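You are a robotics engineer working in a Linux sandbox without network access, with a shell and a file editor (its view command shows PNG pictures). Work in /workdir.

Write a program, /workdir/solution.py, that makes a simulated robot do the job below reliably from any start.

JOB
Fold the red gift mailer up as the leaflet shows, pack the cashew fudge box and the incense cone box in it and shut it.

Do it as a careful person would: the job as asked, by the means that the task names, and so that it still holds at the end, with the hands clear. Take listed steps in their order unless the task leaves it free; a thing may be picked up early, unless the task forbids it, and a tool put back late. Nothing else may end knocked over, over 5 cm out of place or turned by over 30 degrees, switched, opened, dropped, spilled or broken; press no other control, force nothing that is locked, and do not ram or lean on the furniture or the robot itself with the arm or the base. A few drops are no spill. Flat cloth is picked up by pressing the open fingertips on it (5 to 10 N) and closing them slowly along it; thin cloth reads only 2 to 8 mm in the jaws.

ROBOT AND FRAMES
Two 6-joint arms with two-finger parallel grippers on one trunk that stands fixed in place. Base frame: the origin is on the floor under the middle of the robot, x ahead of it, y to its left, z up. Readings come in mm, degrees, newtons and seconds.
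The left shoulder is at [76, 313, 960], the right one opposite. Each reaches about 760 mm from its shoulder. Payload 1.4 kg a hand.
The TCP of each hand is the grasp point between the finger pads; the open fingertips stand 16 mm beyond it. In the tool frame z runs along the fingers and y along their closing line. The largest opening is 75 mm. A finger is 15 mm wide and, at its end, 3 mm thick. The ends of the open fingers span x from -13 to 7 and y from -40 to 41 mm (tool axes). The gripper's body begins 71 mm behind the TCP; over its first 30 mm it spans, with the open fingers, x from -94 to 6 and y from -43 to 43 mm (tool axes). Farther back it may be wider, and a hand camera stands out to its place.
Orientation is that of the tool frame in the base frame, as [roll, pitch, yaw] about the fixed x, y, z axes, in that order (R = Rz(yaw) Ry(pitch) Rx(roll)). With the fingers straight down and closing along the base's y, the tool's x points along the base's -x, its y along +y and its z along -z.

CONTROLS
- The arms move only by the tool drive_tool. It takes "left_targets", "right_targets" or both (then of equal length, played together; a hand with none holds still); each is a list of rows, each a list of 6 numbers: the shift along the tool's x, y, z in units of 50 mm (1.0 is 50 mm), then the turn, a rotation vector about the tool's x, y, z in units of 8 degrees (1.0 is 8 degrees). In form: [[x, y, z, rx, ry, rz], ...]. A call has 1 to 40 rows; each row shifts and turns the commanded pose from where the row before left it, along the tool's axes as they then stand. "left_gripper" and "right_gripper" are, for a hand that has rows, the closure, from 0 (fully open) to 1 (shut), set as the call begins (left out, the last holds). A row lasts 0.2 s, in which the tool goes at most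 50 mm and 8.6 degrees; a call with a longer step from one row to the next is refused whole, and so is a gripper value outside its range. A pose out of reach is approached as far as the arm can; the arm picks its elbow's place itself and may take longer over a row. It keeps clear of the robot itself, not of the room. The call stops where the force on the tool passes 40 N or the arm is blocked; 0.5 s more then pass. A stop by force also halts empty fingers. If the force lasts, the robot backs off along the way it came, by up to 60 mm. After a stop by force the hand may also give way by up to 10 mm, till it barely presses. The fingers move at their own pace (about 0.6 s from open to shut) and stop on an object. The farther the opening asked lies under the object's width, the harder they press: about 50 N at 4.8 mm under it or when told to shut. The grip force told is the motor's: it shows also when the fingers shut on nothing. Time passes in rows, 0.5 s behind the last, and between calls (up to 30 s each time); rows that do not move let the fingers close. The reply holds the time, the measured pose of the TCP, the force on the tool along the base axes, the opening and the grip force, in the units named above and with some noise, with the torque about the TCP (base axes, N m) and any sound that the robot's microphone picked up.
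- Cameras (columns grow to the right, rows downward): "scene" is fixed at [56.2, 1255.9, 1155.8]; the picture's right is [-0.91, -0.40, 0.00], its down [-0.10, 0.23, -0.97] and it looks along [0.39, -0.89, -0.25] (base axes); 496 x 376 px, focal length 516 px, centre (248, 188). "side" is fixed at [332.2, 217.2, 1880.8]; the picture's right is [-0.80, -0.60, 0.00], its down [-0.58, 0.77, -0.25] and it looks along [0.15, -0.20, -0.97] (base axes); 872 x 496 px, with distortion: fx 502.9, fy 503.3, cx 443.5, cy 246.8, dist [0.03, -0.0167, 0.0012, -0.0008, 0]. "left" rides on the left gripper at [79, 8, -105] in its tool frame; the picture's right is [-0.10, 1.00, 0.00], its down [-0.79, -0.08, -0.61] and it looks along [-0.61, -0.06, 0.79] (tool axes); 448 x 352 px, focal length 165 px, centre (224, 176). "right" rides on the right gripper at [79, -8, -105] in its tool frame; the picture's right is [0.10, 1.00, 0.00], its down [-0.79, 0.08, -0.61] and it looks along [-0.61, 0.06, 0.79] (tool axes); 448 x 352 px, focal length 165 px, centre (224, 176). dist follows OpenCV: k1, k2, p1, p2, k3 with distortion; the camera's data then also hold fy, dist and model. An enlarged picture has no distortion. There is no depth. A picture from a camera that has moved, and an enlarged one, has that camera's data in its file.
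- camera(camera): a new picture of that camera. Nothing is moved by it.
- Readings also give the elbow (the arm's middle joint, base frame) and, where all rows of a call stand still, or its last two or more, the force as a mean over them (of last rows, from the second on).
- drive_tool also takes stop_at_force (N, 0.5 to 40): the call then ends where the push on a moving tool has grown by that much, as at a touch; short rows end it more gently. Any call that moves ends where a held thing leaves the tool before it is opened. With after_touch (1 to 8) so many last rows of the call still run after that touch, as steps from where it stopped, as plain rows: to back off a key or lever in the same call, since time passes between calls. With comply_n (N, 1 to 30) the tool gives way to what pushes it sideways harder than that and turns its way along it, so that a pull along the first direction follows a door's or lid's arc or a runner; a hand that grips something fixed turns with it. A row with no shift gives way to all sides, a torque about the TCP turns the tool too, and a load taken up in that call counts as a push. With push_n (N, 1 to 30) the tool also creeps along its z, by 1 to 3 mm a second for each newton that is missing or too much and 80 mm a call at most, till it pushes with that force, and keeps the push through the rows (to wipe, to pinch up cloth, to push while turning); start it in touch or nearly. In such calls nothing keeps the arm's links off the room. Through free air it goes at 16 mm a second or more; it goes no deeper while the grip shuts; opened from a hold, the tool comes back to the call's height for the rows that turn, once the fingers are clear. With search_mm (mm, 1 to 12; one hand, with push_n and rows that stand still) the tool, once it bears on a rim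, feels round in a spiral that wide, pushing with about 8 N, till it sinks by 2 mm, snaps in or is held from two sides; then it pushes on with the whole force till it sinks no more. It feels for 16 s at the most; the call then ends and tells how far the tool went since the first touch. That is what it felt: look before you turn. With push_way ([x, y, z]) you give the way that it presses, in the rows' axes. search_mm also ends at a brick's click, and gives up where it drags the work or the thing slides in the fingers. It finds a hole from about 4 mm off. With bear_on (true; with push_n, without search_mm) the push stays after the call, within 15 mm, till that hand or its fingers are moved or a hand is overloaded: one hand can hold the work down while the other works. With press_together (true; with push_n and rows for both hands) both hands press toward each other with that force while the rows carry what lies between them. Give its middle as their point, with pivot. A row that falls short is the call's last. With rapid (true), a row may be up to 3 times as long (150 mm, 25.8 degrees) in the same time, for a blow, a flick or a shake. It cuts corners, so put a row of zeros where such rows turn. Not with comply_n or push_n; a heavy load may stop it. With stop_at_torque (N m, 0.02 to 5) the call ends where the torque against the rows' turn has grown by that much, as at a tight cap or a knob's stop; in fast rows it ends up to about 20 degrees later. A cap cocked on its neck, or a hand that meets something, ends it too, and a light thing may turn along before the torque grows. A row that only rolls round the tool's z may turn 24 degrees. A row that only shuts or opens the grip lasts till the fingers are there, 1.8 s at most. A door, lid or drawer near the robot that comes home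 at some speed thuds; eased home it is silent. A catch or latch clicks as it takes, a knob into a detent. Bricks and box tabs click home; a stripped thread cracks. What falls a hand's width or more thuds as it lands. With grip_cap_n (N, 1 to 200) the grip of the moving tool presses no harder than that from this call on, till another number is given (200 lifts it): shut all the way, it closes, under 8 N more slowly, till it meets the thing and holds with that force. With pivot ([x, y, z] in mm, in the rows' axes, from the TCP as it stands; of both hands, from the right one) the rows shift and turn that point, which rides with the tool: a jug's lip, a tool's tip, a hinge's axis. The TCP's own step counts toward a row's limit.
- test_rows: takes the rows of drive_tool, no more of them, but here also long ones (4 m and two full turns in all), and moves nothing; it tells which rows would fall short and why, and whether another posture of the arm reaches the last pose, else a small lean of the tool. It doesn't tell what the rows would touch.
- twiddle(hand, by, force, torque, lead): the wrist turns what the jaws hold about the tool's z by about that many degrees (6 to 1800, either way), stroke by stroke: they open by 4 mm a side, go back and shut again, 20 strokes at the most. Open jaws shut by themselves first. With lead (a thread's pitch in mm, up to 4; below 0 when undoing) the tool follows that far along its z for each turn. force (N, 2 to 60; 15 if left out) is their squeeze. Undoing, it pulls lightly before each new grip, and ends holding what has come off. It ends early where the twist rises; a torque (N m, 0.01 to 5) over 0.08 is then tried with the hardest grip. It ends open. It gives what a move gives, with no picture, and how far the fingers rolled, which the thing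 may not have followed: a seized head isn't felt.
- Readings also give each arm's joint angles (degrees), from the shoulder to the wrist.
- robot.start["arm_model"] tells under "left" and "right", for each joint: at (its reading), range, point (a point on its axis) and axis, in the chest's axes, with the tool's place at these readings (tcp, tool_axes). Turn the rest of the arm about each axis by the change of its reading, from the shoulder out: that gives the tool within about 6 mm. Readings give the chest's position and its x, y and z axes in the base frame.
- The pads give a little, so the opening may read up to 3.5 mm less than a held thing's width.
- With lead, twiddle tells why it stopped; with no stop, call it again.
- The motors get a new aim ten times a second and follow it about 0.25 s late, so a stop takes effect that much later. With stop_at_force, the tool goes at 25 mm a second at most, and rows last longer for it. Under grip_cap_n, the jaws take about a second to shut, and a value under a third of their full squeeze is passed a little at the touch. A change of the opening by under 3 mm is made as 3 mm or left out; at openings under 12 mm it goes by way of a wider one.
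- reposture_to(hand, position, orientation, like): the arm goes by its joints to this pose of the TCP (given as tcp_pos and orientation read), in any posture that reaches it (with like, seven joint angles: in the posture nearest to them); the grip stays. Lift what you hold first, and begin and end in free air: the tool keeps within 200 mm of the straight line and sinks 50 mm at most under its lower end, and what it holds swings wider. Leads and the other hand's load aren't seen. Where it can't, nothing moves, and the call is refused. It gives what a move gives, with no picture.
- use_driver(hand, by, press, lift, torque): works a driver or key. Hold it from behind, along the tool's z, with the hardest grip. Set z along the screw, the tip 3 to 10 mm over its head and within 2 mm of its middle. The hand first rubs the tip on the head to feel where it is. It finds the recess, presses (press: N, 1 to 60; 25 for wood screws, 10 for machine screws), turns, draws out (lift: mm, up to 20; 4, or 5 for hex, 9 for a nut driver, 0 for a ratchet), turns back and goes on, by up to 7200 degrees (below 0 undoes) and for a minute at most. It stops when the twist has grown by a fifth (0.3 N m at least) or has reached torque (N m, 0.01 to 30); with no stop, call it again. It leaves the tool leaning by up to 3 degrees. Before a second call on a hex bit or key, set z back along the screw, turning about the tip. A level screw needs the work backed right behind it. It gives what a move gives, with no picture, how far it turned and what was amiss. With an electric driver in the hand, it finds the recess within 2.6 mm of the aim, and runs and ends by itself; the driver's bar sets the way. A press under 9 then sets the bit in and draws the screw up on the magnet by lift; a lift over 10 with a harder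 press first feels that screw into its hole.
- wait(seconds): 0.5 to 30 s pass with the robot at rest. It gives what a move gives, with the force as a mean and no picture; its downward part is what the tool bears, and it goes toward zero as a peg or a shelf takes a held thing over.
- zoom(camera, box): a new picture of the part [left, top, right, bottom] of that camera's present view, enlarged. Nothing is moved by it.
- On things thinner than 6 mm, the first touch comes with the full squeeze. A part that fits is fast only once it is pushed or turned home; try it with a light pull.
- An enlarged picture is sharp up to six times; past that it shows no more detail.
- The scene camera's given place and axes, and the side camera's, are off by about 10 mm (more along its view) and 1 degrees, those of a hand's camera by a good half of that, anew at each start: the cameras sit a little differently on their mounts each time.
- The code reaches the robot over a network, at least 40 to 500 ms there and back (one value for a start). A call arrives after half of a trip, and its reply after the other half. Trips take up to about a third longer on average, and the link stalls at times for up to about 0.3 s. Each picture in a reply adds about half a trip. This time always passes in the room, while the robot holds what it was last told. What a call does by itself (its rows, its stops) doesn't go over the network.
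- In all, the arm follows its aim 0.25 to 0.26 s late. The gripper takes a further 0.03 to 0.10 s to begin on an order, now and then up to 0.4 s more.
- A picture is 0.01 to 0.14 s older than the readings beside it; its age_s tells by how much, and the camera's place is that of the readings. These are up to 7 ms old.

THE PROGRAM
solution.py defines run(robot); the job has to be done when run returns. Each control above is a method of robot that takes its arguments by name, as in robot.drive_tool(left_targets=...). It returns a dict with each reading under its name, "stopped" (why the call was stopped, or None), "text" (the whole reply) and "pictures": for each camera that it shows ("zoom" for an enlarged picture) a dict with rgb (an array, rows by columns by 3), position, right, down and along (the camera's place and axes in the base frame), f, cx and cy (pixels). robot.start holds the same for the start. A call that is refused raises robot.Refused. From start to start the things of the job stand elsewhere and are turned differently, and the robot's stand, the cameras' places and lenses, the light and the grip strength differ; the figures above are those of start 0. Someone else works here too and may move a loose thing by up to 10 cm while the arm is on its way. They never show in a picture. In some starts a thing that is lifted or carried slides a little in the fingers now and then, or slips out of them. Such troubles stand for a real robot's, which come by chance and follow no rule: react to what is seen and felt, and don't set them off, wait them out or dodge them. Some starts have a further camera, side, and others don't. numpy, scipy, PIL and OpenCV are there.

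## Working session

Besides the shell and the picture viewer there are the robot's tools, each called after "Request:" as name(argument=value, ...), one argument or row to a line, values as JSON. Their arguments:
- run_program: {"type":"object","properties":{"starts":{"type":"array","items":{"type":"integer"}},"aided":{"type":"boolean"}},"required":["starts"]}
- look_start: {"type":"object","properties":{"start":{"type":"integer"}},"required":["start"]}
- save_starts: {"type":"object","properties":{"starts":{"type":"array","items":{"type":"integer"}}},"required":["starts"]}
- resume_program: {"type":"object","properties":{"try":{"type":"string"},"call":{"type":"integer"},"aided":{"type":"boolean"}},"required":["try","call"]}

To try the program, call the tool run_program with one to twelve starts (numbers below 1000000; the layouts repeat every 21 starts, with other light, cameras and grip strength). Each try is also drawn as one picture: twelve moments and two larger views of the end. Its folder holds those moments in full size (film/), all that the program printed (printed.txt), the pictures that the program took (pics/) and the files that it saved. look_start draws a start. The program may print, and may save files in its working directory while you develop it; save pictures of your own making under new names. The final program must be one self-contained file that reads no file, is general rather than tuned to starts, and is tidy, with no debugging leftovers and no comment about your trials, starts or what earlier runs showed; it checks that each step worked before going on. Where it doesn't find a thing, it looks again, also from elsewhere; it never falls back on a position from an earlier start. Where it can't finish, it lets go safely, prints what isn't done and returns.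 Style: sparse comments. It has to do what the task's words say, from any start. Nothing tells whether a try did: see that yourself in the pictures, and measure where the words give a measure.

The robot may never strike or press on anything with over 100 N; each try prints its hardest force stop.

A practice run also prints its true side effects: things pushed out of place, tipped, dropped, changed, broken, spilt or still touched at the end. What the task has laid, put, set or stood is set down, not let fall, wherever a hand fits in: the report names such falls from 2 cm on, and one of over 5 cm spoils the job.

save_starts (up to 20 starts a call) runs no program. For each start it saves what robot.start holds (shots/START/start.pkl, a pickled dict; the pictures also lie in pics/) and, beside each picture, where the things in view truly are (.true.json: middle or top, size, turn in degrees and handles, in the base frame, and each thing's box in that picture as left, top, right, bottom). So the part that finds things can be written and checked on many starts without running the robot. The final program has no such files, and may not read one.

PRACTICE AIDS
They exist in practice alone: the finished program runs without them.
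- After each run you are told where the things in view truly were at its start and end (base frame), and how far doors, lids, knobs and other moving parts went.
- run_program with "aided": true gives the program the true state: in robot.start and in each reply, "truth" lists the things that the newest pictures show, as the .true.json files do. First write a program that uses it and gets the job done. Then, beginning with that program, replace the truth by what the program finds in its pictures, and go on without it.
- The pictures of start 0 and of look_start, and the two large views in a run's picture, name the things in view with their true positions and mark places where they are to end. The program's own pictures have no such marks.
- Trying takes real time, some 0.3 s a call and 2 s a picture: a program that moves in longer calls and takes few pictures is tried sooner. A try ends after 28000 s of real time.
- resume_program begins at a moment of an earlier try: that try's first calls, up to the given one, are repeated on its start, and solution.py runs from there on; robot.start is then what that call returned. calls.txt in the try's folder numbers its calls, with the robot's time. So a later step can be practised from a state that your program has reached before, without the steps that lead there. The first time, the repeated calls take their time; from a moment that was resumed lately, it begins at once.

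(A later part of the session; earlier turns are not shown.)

View /tmp/m.png

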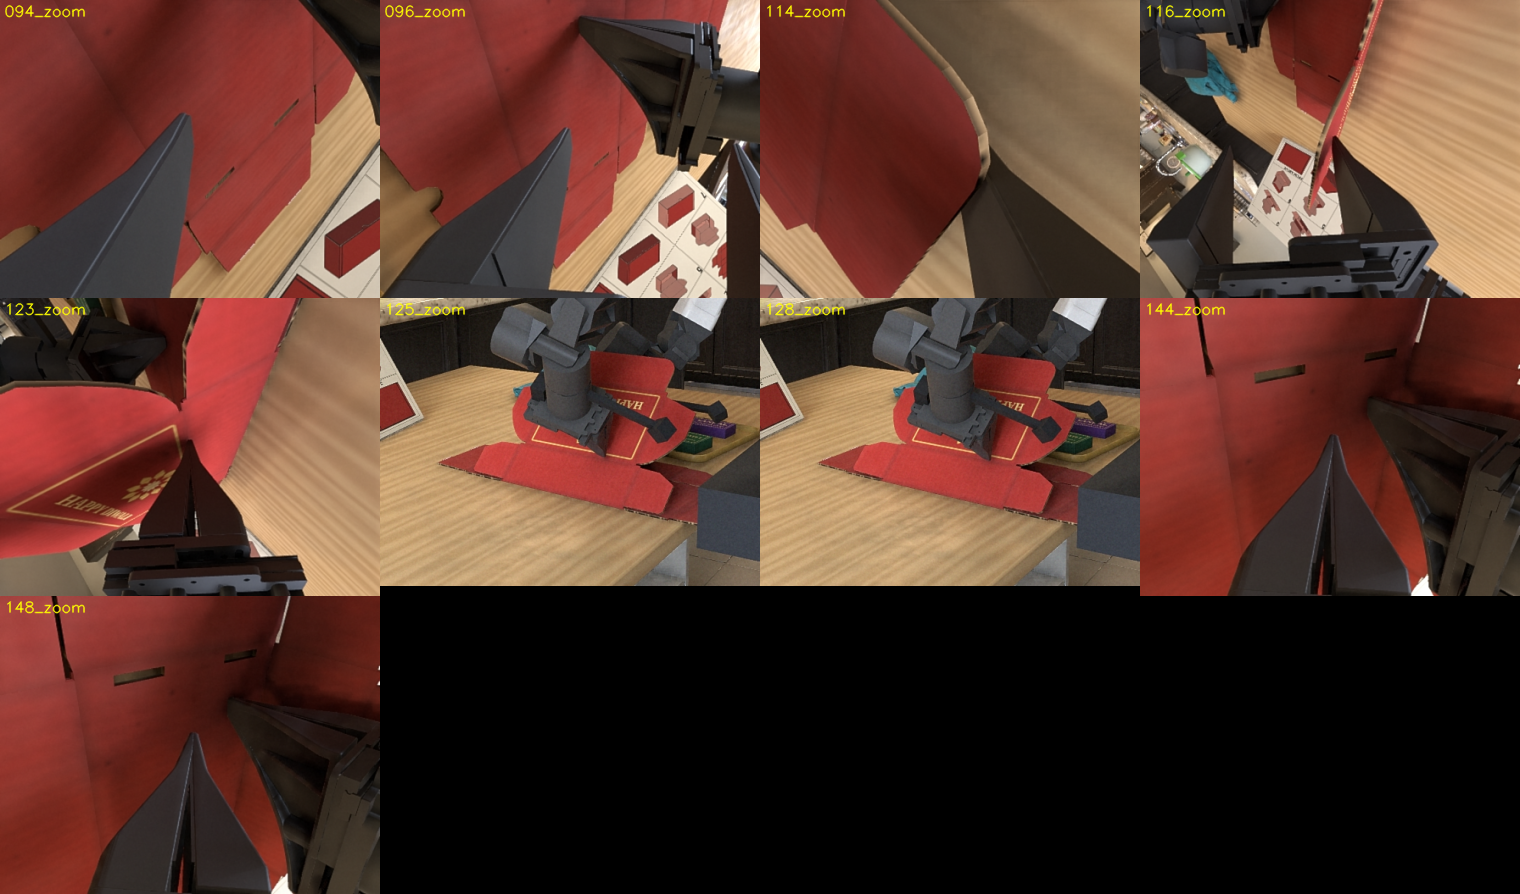

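```bash
cd /workdir && ls -la src dev && wc -l src/* dev/y1.py
```

```text
dev:
total 80
drwxr-xr-x 2 agent agent 4096 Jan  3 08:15 .
drwxr-xr-x 8 agent agent 4096 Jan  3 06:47 ..
-rw-r--r-- 1 agent agent 3478 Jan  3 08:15 aid.py
-rw-r--r-- 1 agent agent  859 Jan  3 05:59 aid0.py
-rw-r--r-- 1 agent agent 2733 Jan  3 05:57 base0.py
-rw-r--r-- 1 agent agent 2420 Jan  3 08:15 dry.py
-rw-r--r-- 1 agent agent 3893 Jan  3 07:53 geo.py
-rw-r--r-- 1 agent agent  927 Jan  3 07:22 hooks.py
-rw-r--r-- 1 agent agent 1583 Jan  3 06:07 kin0.py
-rwxr-xr-x 1 agent agent  379 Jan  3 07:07 last.sh
-rw-r--r-- 1 agent agent  138 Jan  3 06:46 lib.py
-rw-r--r-- 1 agent agent  627 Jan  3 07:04 mk.py
-rw-r--r-- 1 agent agent 4247 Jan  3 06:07 model0.py
-rw-r--r-- 1 agent agent  653 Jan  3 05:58 mont.py
-rw-r--r-- 1 agent agent  633 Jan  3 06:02 poses.pkl
-rw-r--r-- 1 agent agent  775 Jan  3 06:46 x0.py
-rw-r--r-- 1 agent agent  904 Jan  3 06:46 x1.py
-rw-r--r-- 1 agent agent 6488 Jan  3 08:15 y1.py

src:
total 60
drwxr-xr-x 2 agent agent  4096 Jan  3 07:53 .
drwxr-xr-x 8 agent agent  4096 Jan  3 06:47 ..
-rw-r--r-- 1 agent agent  2197 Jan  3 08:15 a_core.py
-rw-r--r-- 1 agent agent 11250 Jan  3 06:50 b_arm.py
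-rw-r--r-- 1 agent agent  3789 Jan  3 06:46 c_shape.py
-rw-r--r-- 1 agent agent  6504 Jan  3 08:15 c_space.py
-rw-r--r-- 1 agent agent 10020 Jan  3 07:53 d_sight.py
-rw-r--r-- 1 agent agent  5092 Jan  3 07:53 e_gauge.py
-rw-r--r-- 1 agent agent  1489 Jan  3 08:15 f_job.py
  109 src/a_core.py
  246 src/b_arm.py
   80 src/c_shape.py
  119 src/c_space.py
  226 src/d_sight.py
  115 src/e_gauge.py
   36 src/f_job.py
   92 dev/y1.py
 1023 total
```

```bash
cd /workdir && cat src/a_core.py src/b_arm.py src/c_shape.py
```

```text
import cv2
import numpy as np
from scipy.ndimage import distance_transform_edt
from scipy.optimize import least_squares
from scipy.spatial import cKDTree
from scipy.spatial.transform import Rotation

HANDS = ("left", "right")
EX, EY, EZ = np.eye(3)


class Failed(Exception):
    pass


# ---------------------------------------------------------------- geometry

def vec(*a):
    return np.array(a if len(a) > 1 else a[0], float)


def norm(v):
    return np.linalg.norm(v, axis=-1)


def unit(v):
    v = vec(v)
    return v / np.maximum(norm(v), 1e-9)[..., None]


def sind(a):
    return np.sin(np.radians(a))


def cosd(a):
    return np.cos(np.radians(a))


def atand(y, x):
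    return np.degrees(np.arctan2(y, x))


def wrap(a):
    return (a + 180) % 360 - 180


def rot(v):
    return Rotation.from_rotvec(np.radians(v)).as_matrix()


def rotvec(R):
    return np.degrees(Rotation.from_matrix(R).as_rotvec())


def about(axis, a):
    """Turn by a (degrees, may be an array) about coordinate axis 0, 1 or 2."""
    a = np.asarray(a, float)
    i, j = (axis + 1) % 3, (axis + 2) % 3
    R = np.zeros(a.shape + (3, 3))
    R[..., axis, axis] = 1
    R[..., i, i] = R[..., j, j] = cosd(a)
    R[..., j, i] = sind(a)
    R[..., i, j] = -R[..., j, i]
    return R


def pose(R=np.eye(3), p=(0, 0, 0)):
    p = vec(p)
    T = np.zeros(np.broadcast_shapes(R.shape[:-2], p.shape[:-1]) + (4, 4))
    T[..., :3, :3], T[..., :3, 3], T[..., 3, 3] = R, p, 1
    return T


def shift(*p):
    return pose(p=vec(*p))


def nudge(x):
    return pose(rot(x[3:6]), x[:3])


def flat_pose(x, y, yaw, z=0.0):
    return pose(about(2, yaw), (x, y, z))


def yaw_of(T):
    return atand(T[1, 0], T[0, 0])


def inv(T):
    R = np.swapaxes(T[..., :3, :3], -1, -2)
    return pose(R, -(R @ T[..., :3, 3:])[..., 0])


def carry(T, P):
    return vec(P) @ T[:3, :3].T + T[:3, 3]


def blend(S, T, f):
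    R = S[:3, :3] @ rot(f * rotvec(S[:3, :3].T @ T[:3, :3]))
    return pose(R, S[:3, 3] + f * (T[:3, 3] - S[:3, 3]))


def facing(z, x):
    """Tool axes with the fingers along z and their straight edge toward x."""
    z = unit(z)
    x = unit(vec(x) - z * (z @ vec(x)))
    return np.c_[x, np.cross(z, x), z]


# -------------------------------------------------------------------- arms

JOINTS = [0, 1, 3, 4, 5, 6]
LOWEST = vec(-140, -60, 24, -85, 6, -114)
HIGHEST = vec(165, 112, 168, 85, 174, 114)
STIFFNESS = vec(1.4, 1.4, 1.4, 0.175, 0.175, 0.175)  # N m per degree
FLANGE = vec([[0, 0, 1], [0, 1, 0], [-1, 0, 0]])
WRIST = vec(-44, 0, -166.3)
TIP = vec(0, 0, 16)

# Error model of an arm: base pose, joint zeros, play, sag and camera mount.
ERROR_MEAN = np.r_[np.zeros(12), 0, .1, .05, .15, .12, .2, 0, .02, .02, .35, .35, 0, np.zeros(6)]
ERROR_SPREAD = np.r_[8, 8, 8, 1, 1.2, 1, .7, 1.2, 1.2, 2.5, 2.5, 2.5,
                     .15, .01, .01, .1, .1, .2, .001, .03, .03, .2, .2, .001, 7, 7, 9, .6, .6, .6]


class Arm:
    def __init__(self, name, model, chest):
        self.name = name
        self.side = 1 if name == "left" else -1
        self.root = vec(*model["point"][0][:2], model["point"][1][2]) + chest
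        self.error = ERROR_MEAN.copy()
        self.trim = np.zeros(3)
        self.mount = np.eye(4)
        self.q = self.goal = self.sent = None
        self.way = np.zeros(6)
        self.bias = np.zeros(6)
        self.force = np.zeros(3)
        self.point = TIP
        self.opening = self.width = 75.0

    def chain(self, q):
        """Tool pose, joint points and joint axes of the ideal arm."""
        q = np.moveaxis(vec(q), -1, 0)
        R1 = about(2, -self.side * q[0])
        R2, R3, R4 = (R1 @ about(1, a) for a in (q[1], q[1] + q[2] - 90, q[1] + q[2] + q[3] - 90))
        R5 = R4 @ about(2, self.side * (q[4] - 90))
        R = R5 @ about(0, -self.side * q[5]) @ FLANGE
        shoulder = self.root + 20 * R1[..., 0]
        elbow = shoulder + 264 * R2[..., 2]
        cuff = elbow + R3 @ vec(245, 0, 60)
        wrist = cuff + 74 * R4[..., 0]
        points = np.stack([self.root + 0 * elbow, shoulder, elbow, cuff, wrist, wrist], -2)
        axes = np.stack([-self.side * R1[..., 2], R1[..., 1], R1[..., 1], R1[..., 1],
                         self.side * R4[..., 2], -self.side * R5[..., 0]], -2)
        return pose(R, wrist - R @ WRIST), points, axes

    def solve(self, T):
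        """Joint angles of the ideal arm; the elbow reads under its limit where T is too far."""
        R = T[..., :3, :3]
        w = T[..., :3, 3] + R @ WRIST - self.root
        turn = atand(w[..., 1], w[..., 0])
        L = about(2, -turn) @ R @ FLANGE.T
        pitch = atand(-L[..., 2, 0], L[..., 0, 0])
        swing = np.degrees(np.arcsin(np.clip(L[..., 1, 0], -1, 1)))
        roll = atand(-L[..., 1, 2], L[..., 1, 1])
        r = np.hypot(w[..., 0], w[..., 1]) - 20 - 74 * cosd(pitch)
        z = w[..., 2] + 74 * sind(pitch)
        fore = np.hypot(245, 60)
        c = (r * r + z * z - 264 ** 2 - fore ** 2) / (2 * 264 * fore)
        bend = np.degrees(np.arccos(np.clip(c, -1, 1)))
        q2 = atand(r, z) - atand(fore * sind(bend), 264 + fore * cosd(bend))
        q3 = bend + atand(60, 245)
        return np.stack([-self.side * turn, q2, q3 - 100 * np.maximum(c - 1, 0), pitch + 90 - q2 - q3,
                         90 + self.side * swing, -self.side * roll], -1)

    def weight(self, q):
        """Torque of gravity on each joint."""
        T, P, X = self.chain(q)
        P = np.moveaxis(P, -2, 0)
        hand = T[..., :3, 3] + T[..., :3, :3] @ vec(-42, 0, -92)
        links = [(0, P[0]), (1.24, (P[1] + P[2]) / 2), (.85, (P[2] + P[3]) / 2),
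                 (.46, (P[3] + 3 * P[4]) / 4), (.35, P[4]), (.55, hand)]
        arms = np.stack([sum(m * (c - P[i]) for m, c in links[i:]) for i in range(6)], -2)
        return 9.81e-3 * (X[..., 1] * arms[..., 0] - X[..., 0] * arms[..., 1])

    def slack(self, q, way, error):
        load = self.weight(q)
        play = np.tanh(load / 0.02)
        play[..., 0] = way
        return error[6:12] + error[12:18] * play + error[18:24] * load

    def footing(self, error):
        return shift(self.root) @ nudge(error[:6]) @ shift(-self.root)

    def model(self, q, way, error):
        return self.footing(error) @ self.chain(q + self.slack(q, way, error))[0]

    def tool(self, q=None):
        """Where the tool truly is at the motor angles q."""
        return shift(self.trim) @ self.model(self.q if q is None else q, 0, self.error)

    def angles(self, T):
        q = self.solve(inv(shift(self.trim) @ self.footing(self.error)) @ T)
        return q - self.slack(q - self.error[6:12], 0, self.error)

    def eye(self, q=None):
        return self.tool(q) @ self.mount @ nudge(self.error[24:])

    def at(self, point=None):
        return carry(self.tool(), self.point if point is None else point)

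    def lever(self, q, point):
        """Motion of a tool point (m) per radian of each joint."""
        T, P, X = self.chain(q)
        return np.cross(X, carry(T, point) - P) / 1000

    def friction(self, q):
        return vec(.37, .45 + .115 * abs(self.weight(q)[1]), 1, .9, .8, .7)

    def command(self, q, force):
        """Motor aims that hold q against friction while the tool pushes with force."""
        aim = q + self.way * self.friction(q) - vec(0, .25, 0, .1, 0, 0) + self.bias
        aim += self.lever(q, self.point) @ force / STIFFNESS
        return np.clip(aim, LOWEST - 2.5, HIGHEST + 2.5)

    def push(self):
        """Force that the tool exerts, from how far the three big joints trail their aims."""
        lag = (self.sent - self.q - self.way * self.friction(self.q) + vec(0, .25, 0, .1, 0, 0)) * STIFFNESS
        trust = 1 / (STIFFNESS * self.friction(self.q))
        return np.linalg.lstsq(self.lever(self.q, self.point) * trust[:, None], lag * trust, rcond=None)[0]


def room_in_joints(q):
    return np.minimum(q - LOWEST, HIGHEST - q).min(-1)


class Body:
    """Moves both arms along true poses, making up for their friction and softness."""

    def __init__(self, robot):
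        self.robot = robot
        start = robot.start
        self.arms = {h: Arm(h, start["arm_model"][h], np.round(start["chest position"])) for h in HANDS}
        self.left, self.right = self.arms.values()
        self.heard = ""
        self.read(start)
        for h, arm in self.arms.items():
            arm.goal = arm.sent = arm.q
            picture = start["pictures"][h]
            arm.mount = inv(arm.chain(arm.q)[0]) @ pose(facing(picture["along"], picture["right"]), picture["position"])

    def other(self, arm):
        return self.right if arm is self.left else self.left

    def read(self, reply):
        for h, arm in self.arms.items():
            R = Rotation.from_euler("xyz", reply[h + "_orientation"], degrees=True).as_matrix()
            arm.q = arm.solve(pose(R, reply[h + "_tcp_pos"]))
            arm.width = reply[h + "_gripper_width"]
        self.reply = reply

    def reposture(self, arm, q):
        T = arm.chain(q)[0]
        angles = Rotation.from_matrix(T[:3, :3]).as_euler("xyz", degrees=True)
        self.read(self.robot.reposture_to(hand=arm.name, position=T[:3, 3].tolist(), orientation=angles.tolist(),
                                          like=np.insert(q, 2, 0).tolist()))
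        arm.way = np.clip((q - arm.q) / arm.friction(q), -1, 1)
        arm.sent, arm.goal = q, arm.q

    def drive(self, plans, rest=0, **options):
        """plans: for each arm a list of (motor angles, force), one for each row."""
        count = max(1, max(len(p) for p in plans.values()) + rest)
        aims = {}
        for arm, plan in plans.items():
            aims[arm] = [arm.sent]
            for i in range(count):
                q, arm.force = plan[min(i, len(plan) - 1)] if plan else (arm.goal, arm.force)
                arm.way = np.clip(arm.way + (q - arm.goal) / 0.12, -1, 1)
                arm.bias *= np.exp(-np.abs(q - arm.goal) / 3)
                arm.goal = q
                aims[arm].append(arm.command(q, arm.force))
        rows = {arm: [] for arm in plans}
        for i in range(count):
            for parts in range(1, 40):
                steps = {}
                for arm in plans:
                    T = arm.chain(np.linspace(aims[arm][i], aims[arm][i + 1], parts + 1))[0]
                    D = inv(T[:-1]) @ T[1:]
                    steps[arm] = np.c_[D[:, :3, 3] / 50, rotvec(D[:, :3, :3]) / 8]
                if all(norm(s.reshape(-1, 3)).max() < 0.99 for s in steps.values()):
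                    break
            for arm in plans:
                rows[arm] += steps[arm].tolist()
        for arm in plans:
            arm.sent = aims[arm][-1]
        for i in range(0, len(rows[arm]), 40):
            call = dict(options)
            for arm in plans:
                call[arm.name + "_targets"] = rows[arm][i:i + 40]
                call[arm.name + "_gripper"] = float(np.clip(1 - arm.opening / 75, 0, 1))
            self.read(self.robot.drive_tool(**call))
            self.heard += self.reply["text"]
            if self.reply["stopped"] or "out of reach" in self.reply["text"]:
                for arm in plans:
                    arm.goal = arm.sent = arm.q
                    arm.way, arm.force = np.zeros(6), np.zeros(3)
                raise Failed("an arm was stopped: " + str(self.reply["stopped"] or "out of reach"))

    def track(self, arm, way, step=12.0, turn=6.0):
        """Rows through poses of the arm's working point; each is T or (T, force)."""
        S, F = arm.tool(arm.goal) @ shift(arm.point), arm.force
        poses, forces = [], []
        for item in way:
            T, G = item if isinstance(item, tuple) else (item, np.zeros(3))
            n = int(np.ceil(max(norm(T[:3, 3] - S[:3, 3]) / step, norm(rotvec(S[:3, :3].T @ T[:3, :3])) / turn,
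                                norm(G - F) / 2.5, 0.5)))
            for f in np.arange(1, n + 1) / n:
                poses.append(blend(S, T, f) @ shift(-arm.point))
                forces.append(F + f * (G - F))
            S, F = T, G
        q = arm.angles(np.array(poses))
        if room_in_joints(q).min() < -3:
            raise Failed(f"a move is beyond the {arm.name} arm's reach")
        return list(zip(q, forces))

    def move(self, arm, *way, step=12.0, turn=6.0, rest=0):
        self.drive({arm: self.track(arm, way, step, turn)}, rest)

    def swing(self, goals, rest=0):
        """Move by the joints through the given lists of angles."""
        plans = {}
        for arm, stops in goals.items():
            plans[arm], q = [], arm.goal
            for stop in stops:
                n = int(np.abs(stop - q).max() / 5) + 1
                plans[arm] += [(a, np.zeros(3)) for a in np.linspace(q, stop, n + 1)[1:]]
                q = stop
        self.drive(plans, rest)

    def settle(self, arm, within=1.2, tries=4):
        for _ in range(tries):
            if norm(arm.at() - carry(arm.tool(arm.goal), arm.point)) < within:
                return
            miss = arm.goal - arm.q
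            off = np.abs(miss) * norm(arm.lever(arm.q, arm.point)) * 17.5 > within / 2
            back = off & (miss * arm.way < 0.9 * np.abs(miss))
            arm.bias = np.where(back, 0, arm.bias + 0.8 * np.clip(miss, -1, 1) * off)
            arm.way = np.where(off, np.sign(miss), arm.way)
            self.drive({arm: []})

    def grip(self, arm, opening, rest=3, **options):
        arm.opening = opening
        self.drive({arm: []}, rest, **options)



# ------------------------------------------------------------------ shapes

CARD = 3.0
SIDES = {"L": -1, "R": 1}
WALLS = {"F": -1, "B": 1}


def cut_blank():
    """Panels as (parent, hinge point, hinge axis, outline); x runs along the box and y toward the lid."""
    def mirrored(half):
        return half + [(-x, y) for x, y in half[::-1]]

    ear = [(100.5, 65.3), (154, 65.3), (157.8, 69), (157.8, 106.3), (133, 120.3), (100.5, 122.3)]
    wing = [(92.8, 127.6), (100.2, 128.3), (109.5, 131.9), (118.5, 138.7), (128.5, 149.3), (138.6, 164.1),
            (146.3, 177.8), (146.3, 218.3), (92.8, 237.3)]
    cuts = {
        "base": (None, (0, 0), (1, 0), mirrored([(103.2, -61.5), (103.2, 61.5)])),
        "F": ("base", (0, -61.5), (-1, 0),
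              mirrored([(3, -114.5), (8, -118), (10.5, -124.5), (100.5, -124.5), (100.5, -61.5)])),
        "B": ("base", (0, 61.5), (1, 0), mirrored([(100.5, 61.5), (100.5, 124.6)])),
        "lid": ("B", (0, 124.6), (1, 0), mirrored([(92.8, 124.6), (92.8, 244.1)])),
        "tuck": ("lid", (0, 244.1), (1, 0),
                 mirrored([(87.8, 244.1), (87.8, 279), (86.2, 287.4), (81.4, 294.4), (74.4, 299.2), (66, 300.8)]))}
    for n, s in SIDES.items():
        for name, parent, hinge, outline in (
                ("earF", "F", 99.9, vec(ear) * (1, -1)), ("earB", "B", 99.9, ear), ("wing", "lid", 92, wing),
                ("outer", "base", 103.2, [(103.2, -62), (166.3, -63), (166.3, 63), (103.2, 62)]),
                ("top", "outer" + n, 166.3, [(166.3, -59), (173.2, -58.7), (173.2, 58.7), (166.3, 59)]),
                ("inner", "top" + n, 173.2, [(173.2, -58.7), (234.8, -56), (234.8, 56), (173.2, 58.7)])):
            cuts[name + n] = (parent, (s * hinge, 0), (0, -s), vec(outline) * (s, 1))
    panels = {}
    for name, (parent, hinge, axis, outline) in cuts.items():
        outline = vec(outline)
        outline = outline[::int(np.sign(cv2.contourArea(np.float32(outline), True)))]
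        panels[name] = (parent, vec(*hinge, 0), vec(*axis, 0), np.c_[outline, np.zeros(len(outline))])
    return panels


PANELS = cut_blank()
CREASES = list(PANELS)[1:]


def panel_poses(folds, place=np.eye(4)):
    poses = {None: place @ shift(0, 0, CARD / 2)}
    for name, (parent, hinge, axis, _) in PANELS.items():
        R = about(int(axis[1] != 0), axis.sum() * folds.get(name, 0))
        poses[name] = poses[parent] @ pose(R, hinge - R @ hinge)
    return poses


def block(xs, ys, zs):
    return vec([(x, y, z) for x in xs for y in ys for z in zs])


def rod(a, b, radius):
    R = facing(b - a, (.3, .5, .8))
    ring = radius * about(2, np.arange(0, 360, 45))[:, :, 0] @ R.T
    return np.r_[a + ring, b + ring]


def hand_parts(opening):
    """Corners of the convex parts of a hand, in the tool's frame."""
    cuts = [(16, -7, 3), (-6, -25, 5.5), (-27, -50, 13), (-46, -96, 22), (-65, -96, 23)]
    parts = [np.concatenate([block((x, 7), (s * opening / 2, s * (opening / 2 + y)), [z]) for z, x, y in pair])
             for s in (-1, 1) for pair in zip(cuts, cuts[1:])]
    return parts + [block((-95, 7), (-43, 43), (-60, -82)), block((-93, -70), (-15, 15), (-82, -104)),
                    block((-15, 70), (-12, 12), (-124, -110)), block((68, 102), (-20, 20), (-133, -96))]


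def arm_parts(arm, q, opening):
    T = arm.tool(q)
    ideal, P, X = arm.chain(q)
    wrist = carry(T, WRIST)
    swivel = T[:3, :3] @ ideal[:3, :3].T @ X[4] * arm.side
    return [carry(T, part) for part in hand_parts(opening)] + [
        rod(carry(T, (-44, 0, -82)), carry(T, (-44, 0, -195)), 31), rod(wrist + 30 * swivel, wrist + 98 * swivel, 35),
        rod(wrist + 45 * swivel, P[3], 28), rod(P[3] - 36 * X[3], P[3] + 36 * X[3], 35),
        rod(P[3], P[2] + 60 * np.cross(unit(P[3] - P[2]), X[2]), 32), rod(P[2], P[1], 42)]
```

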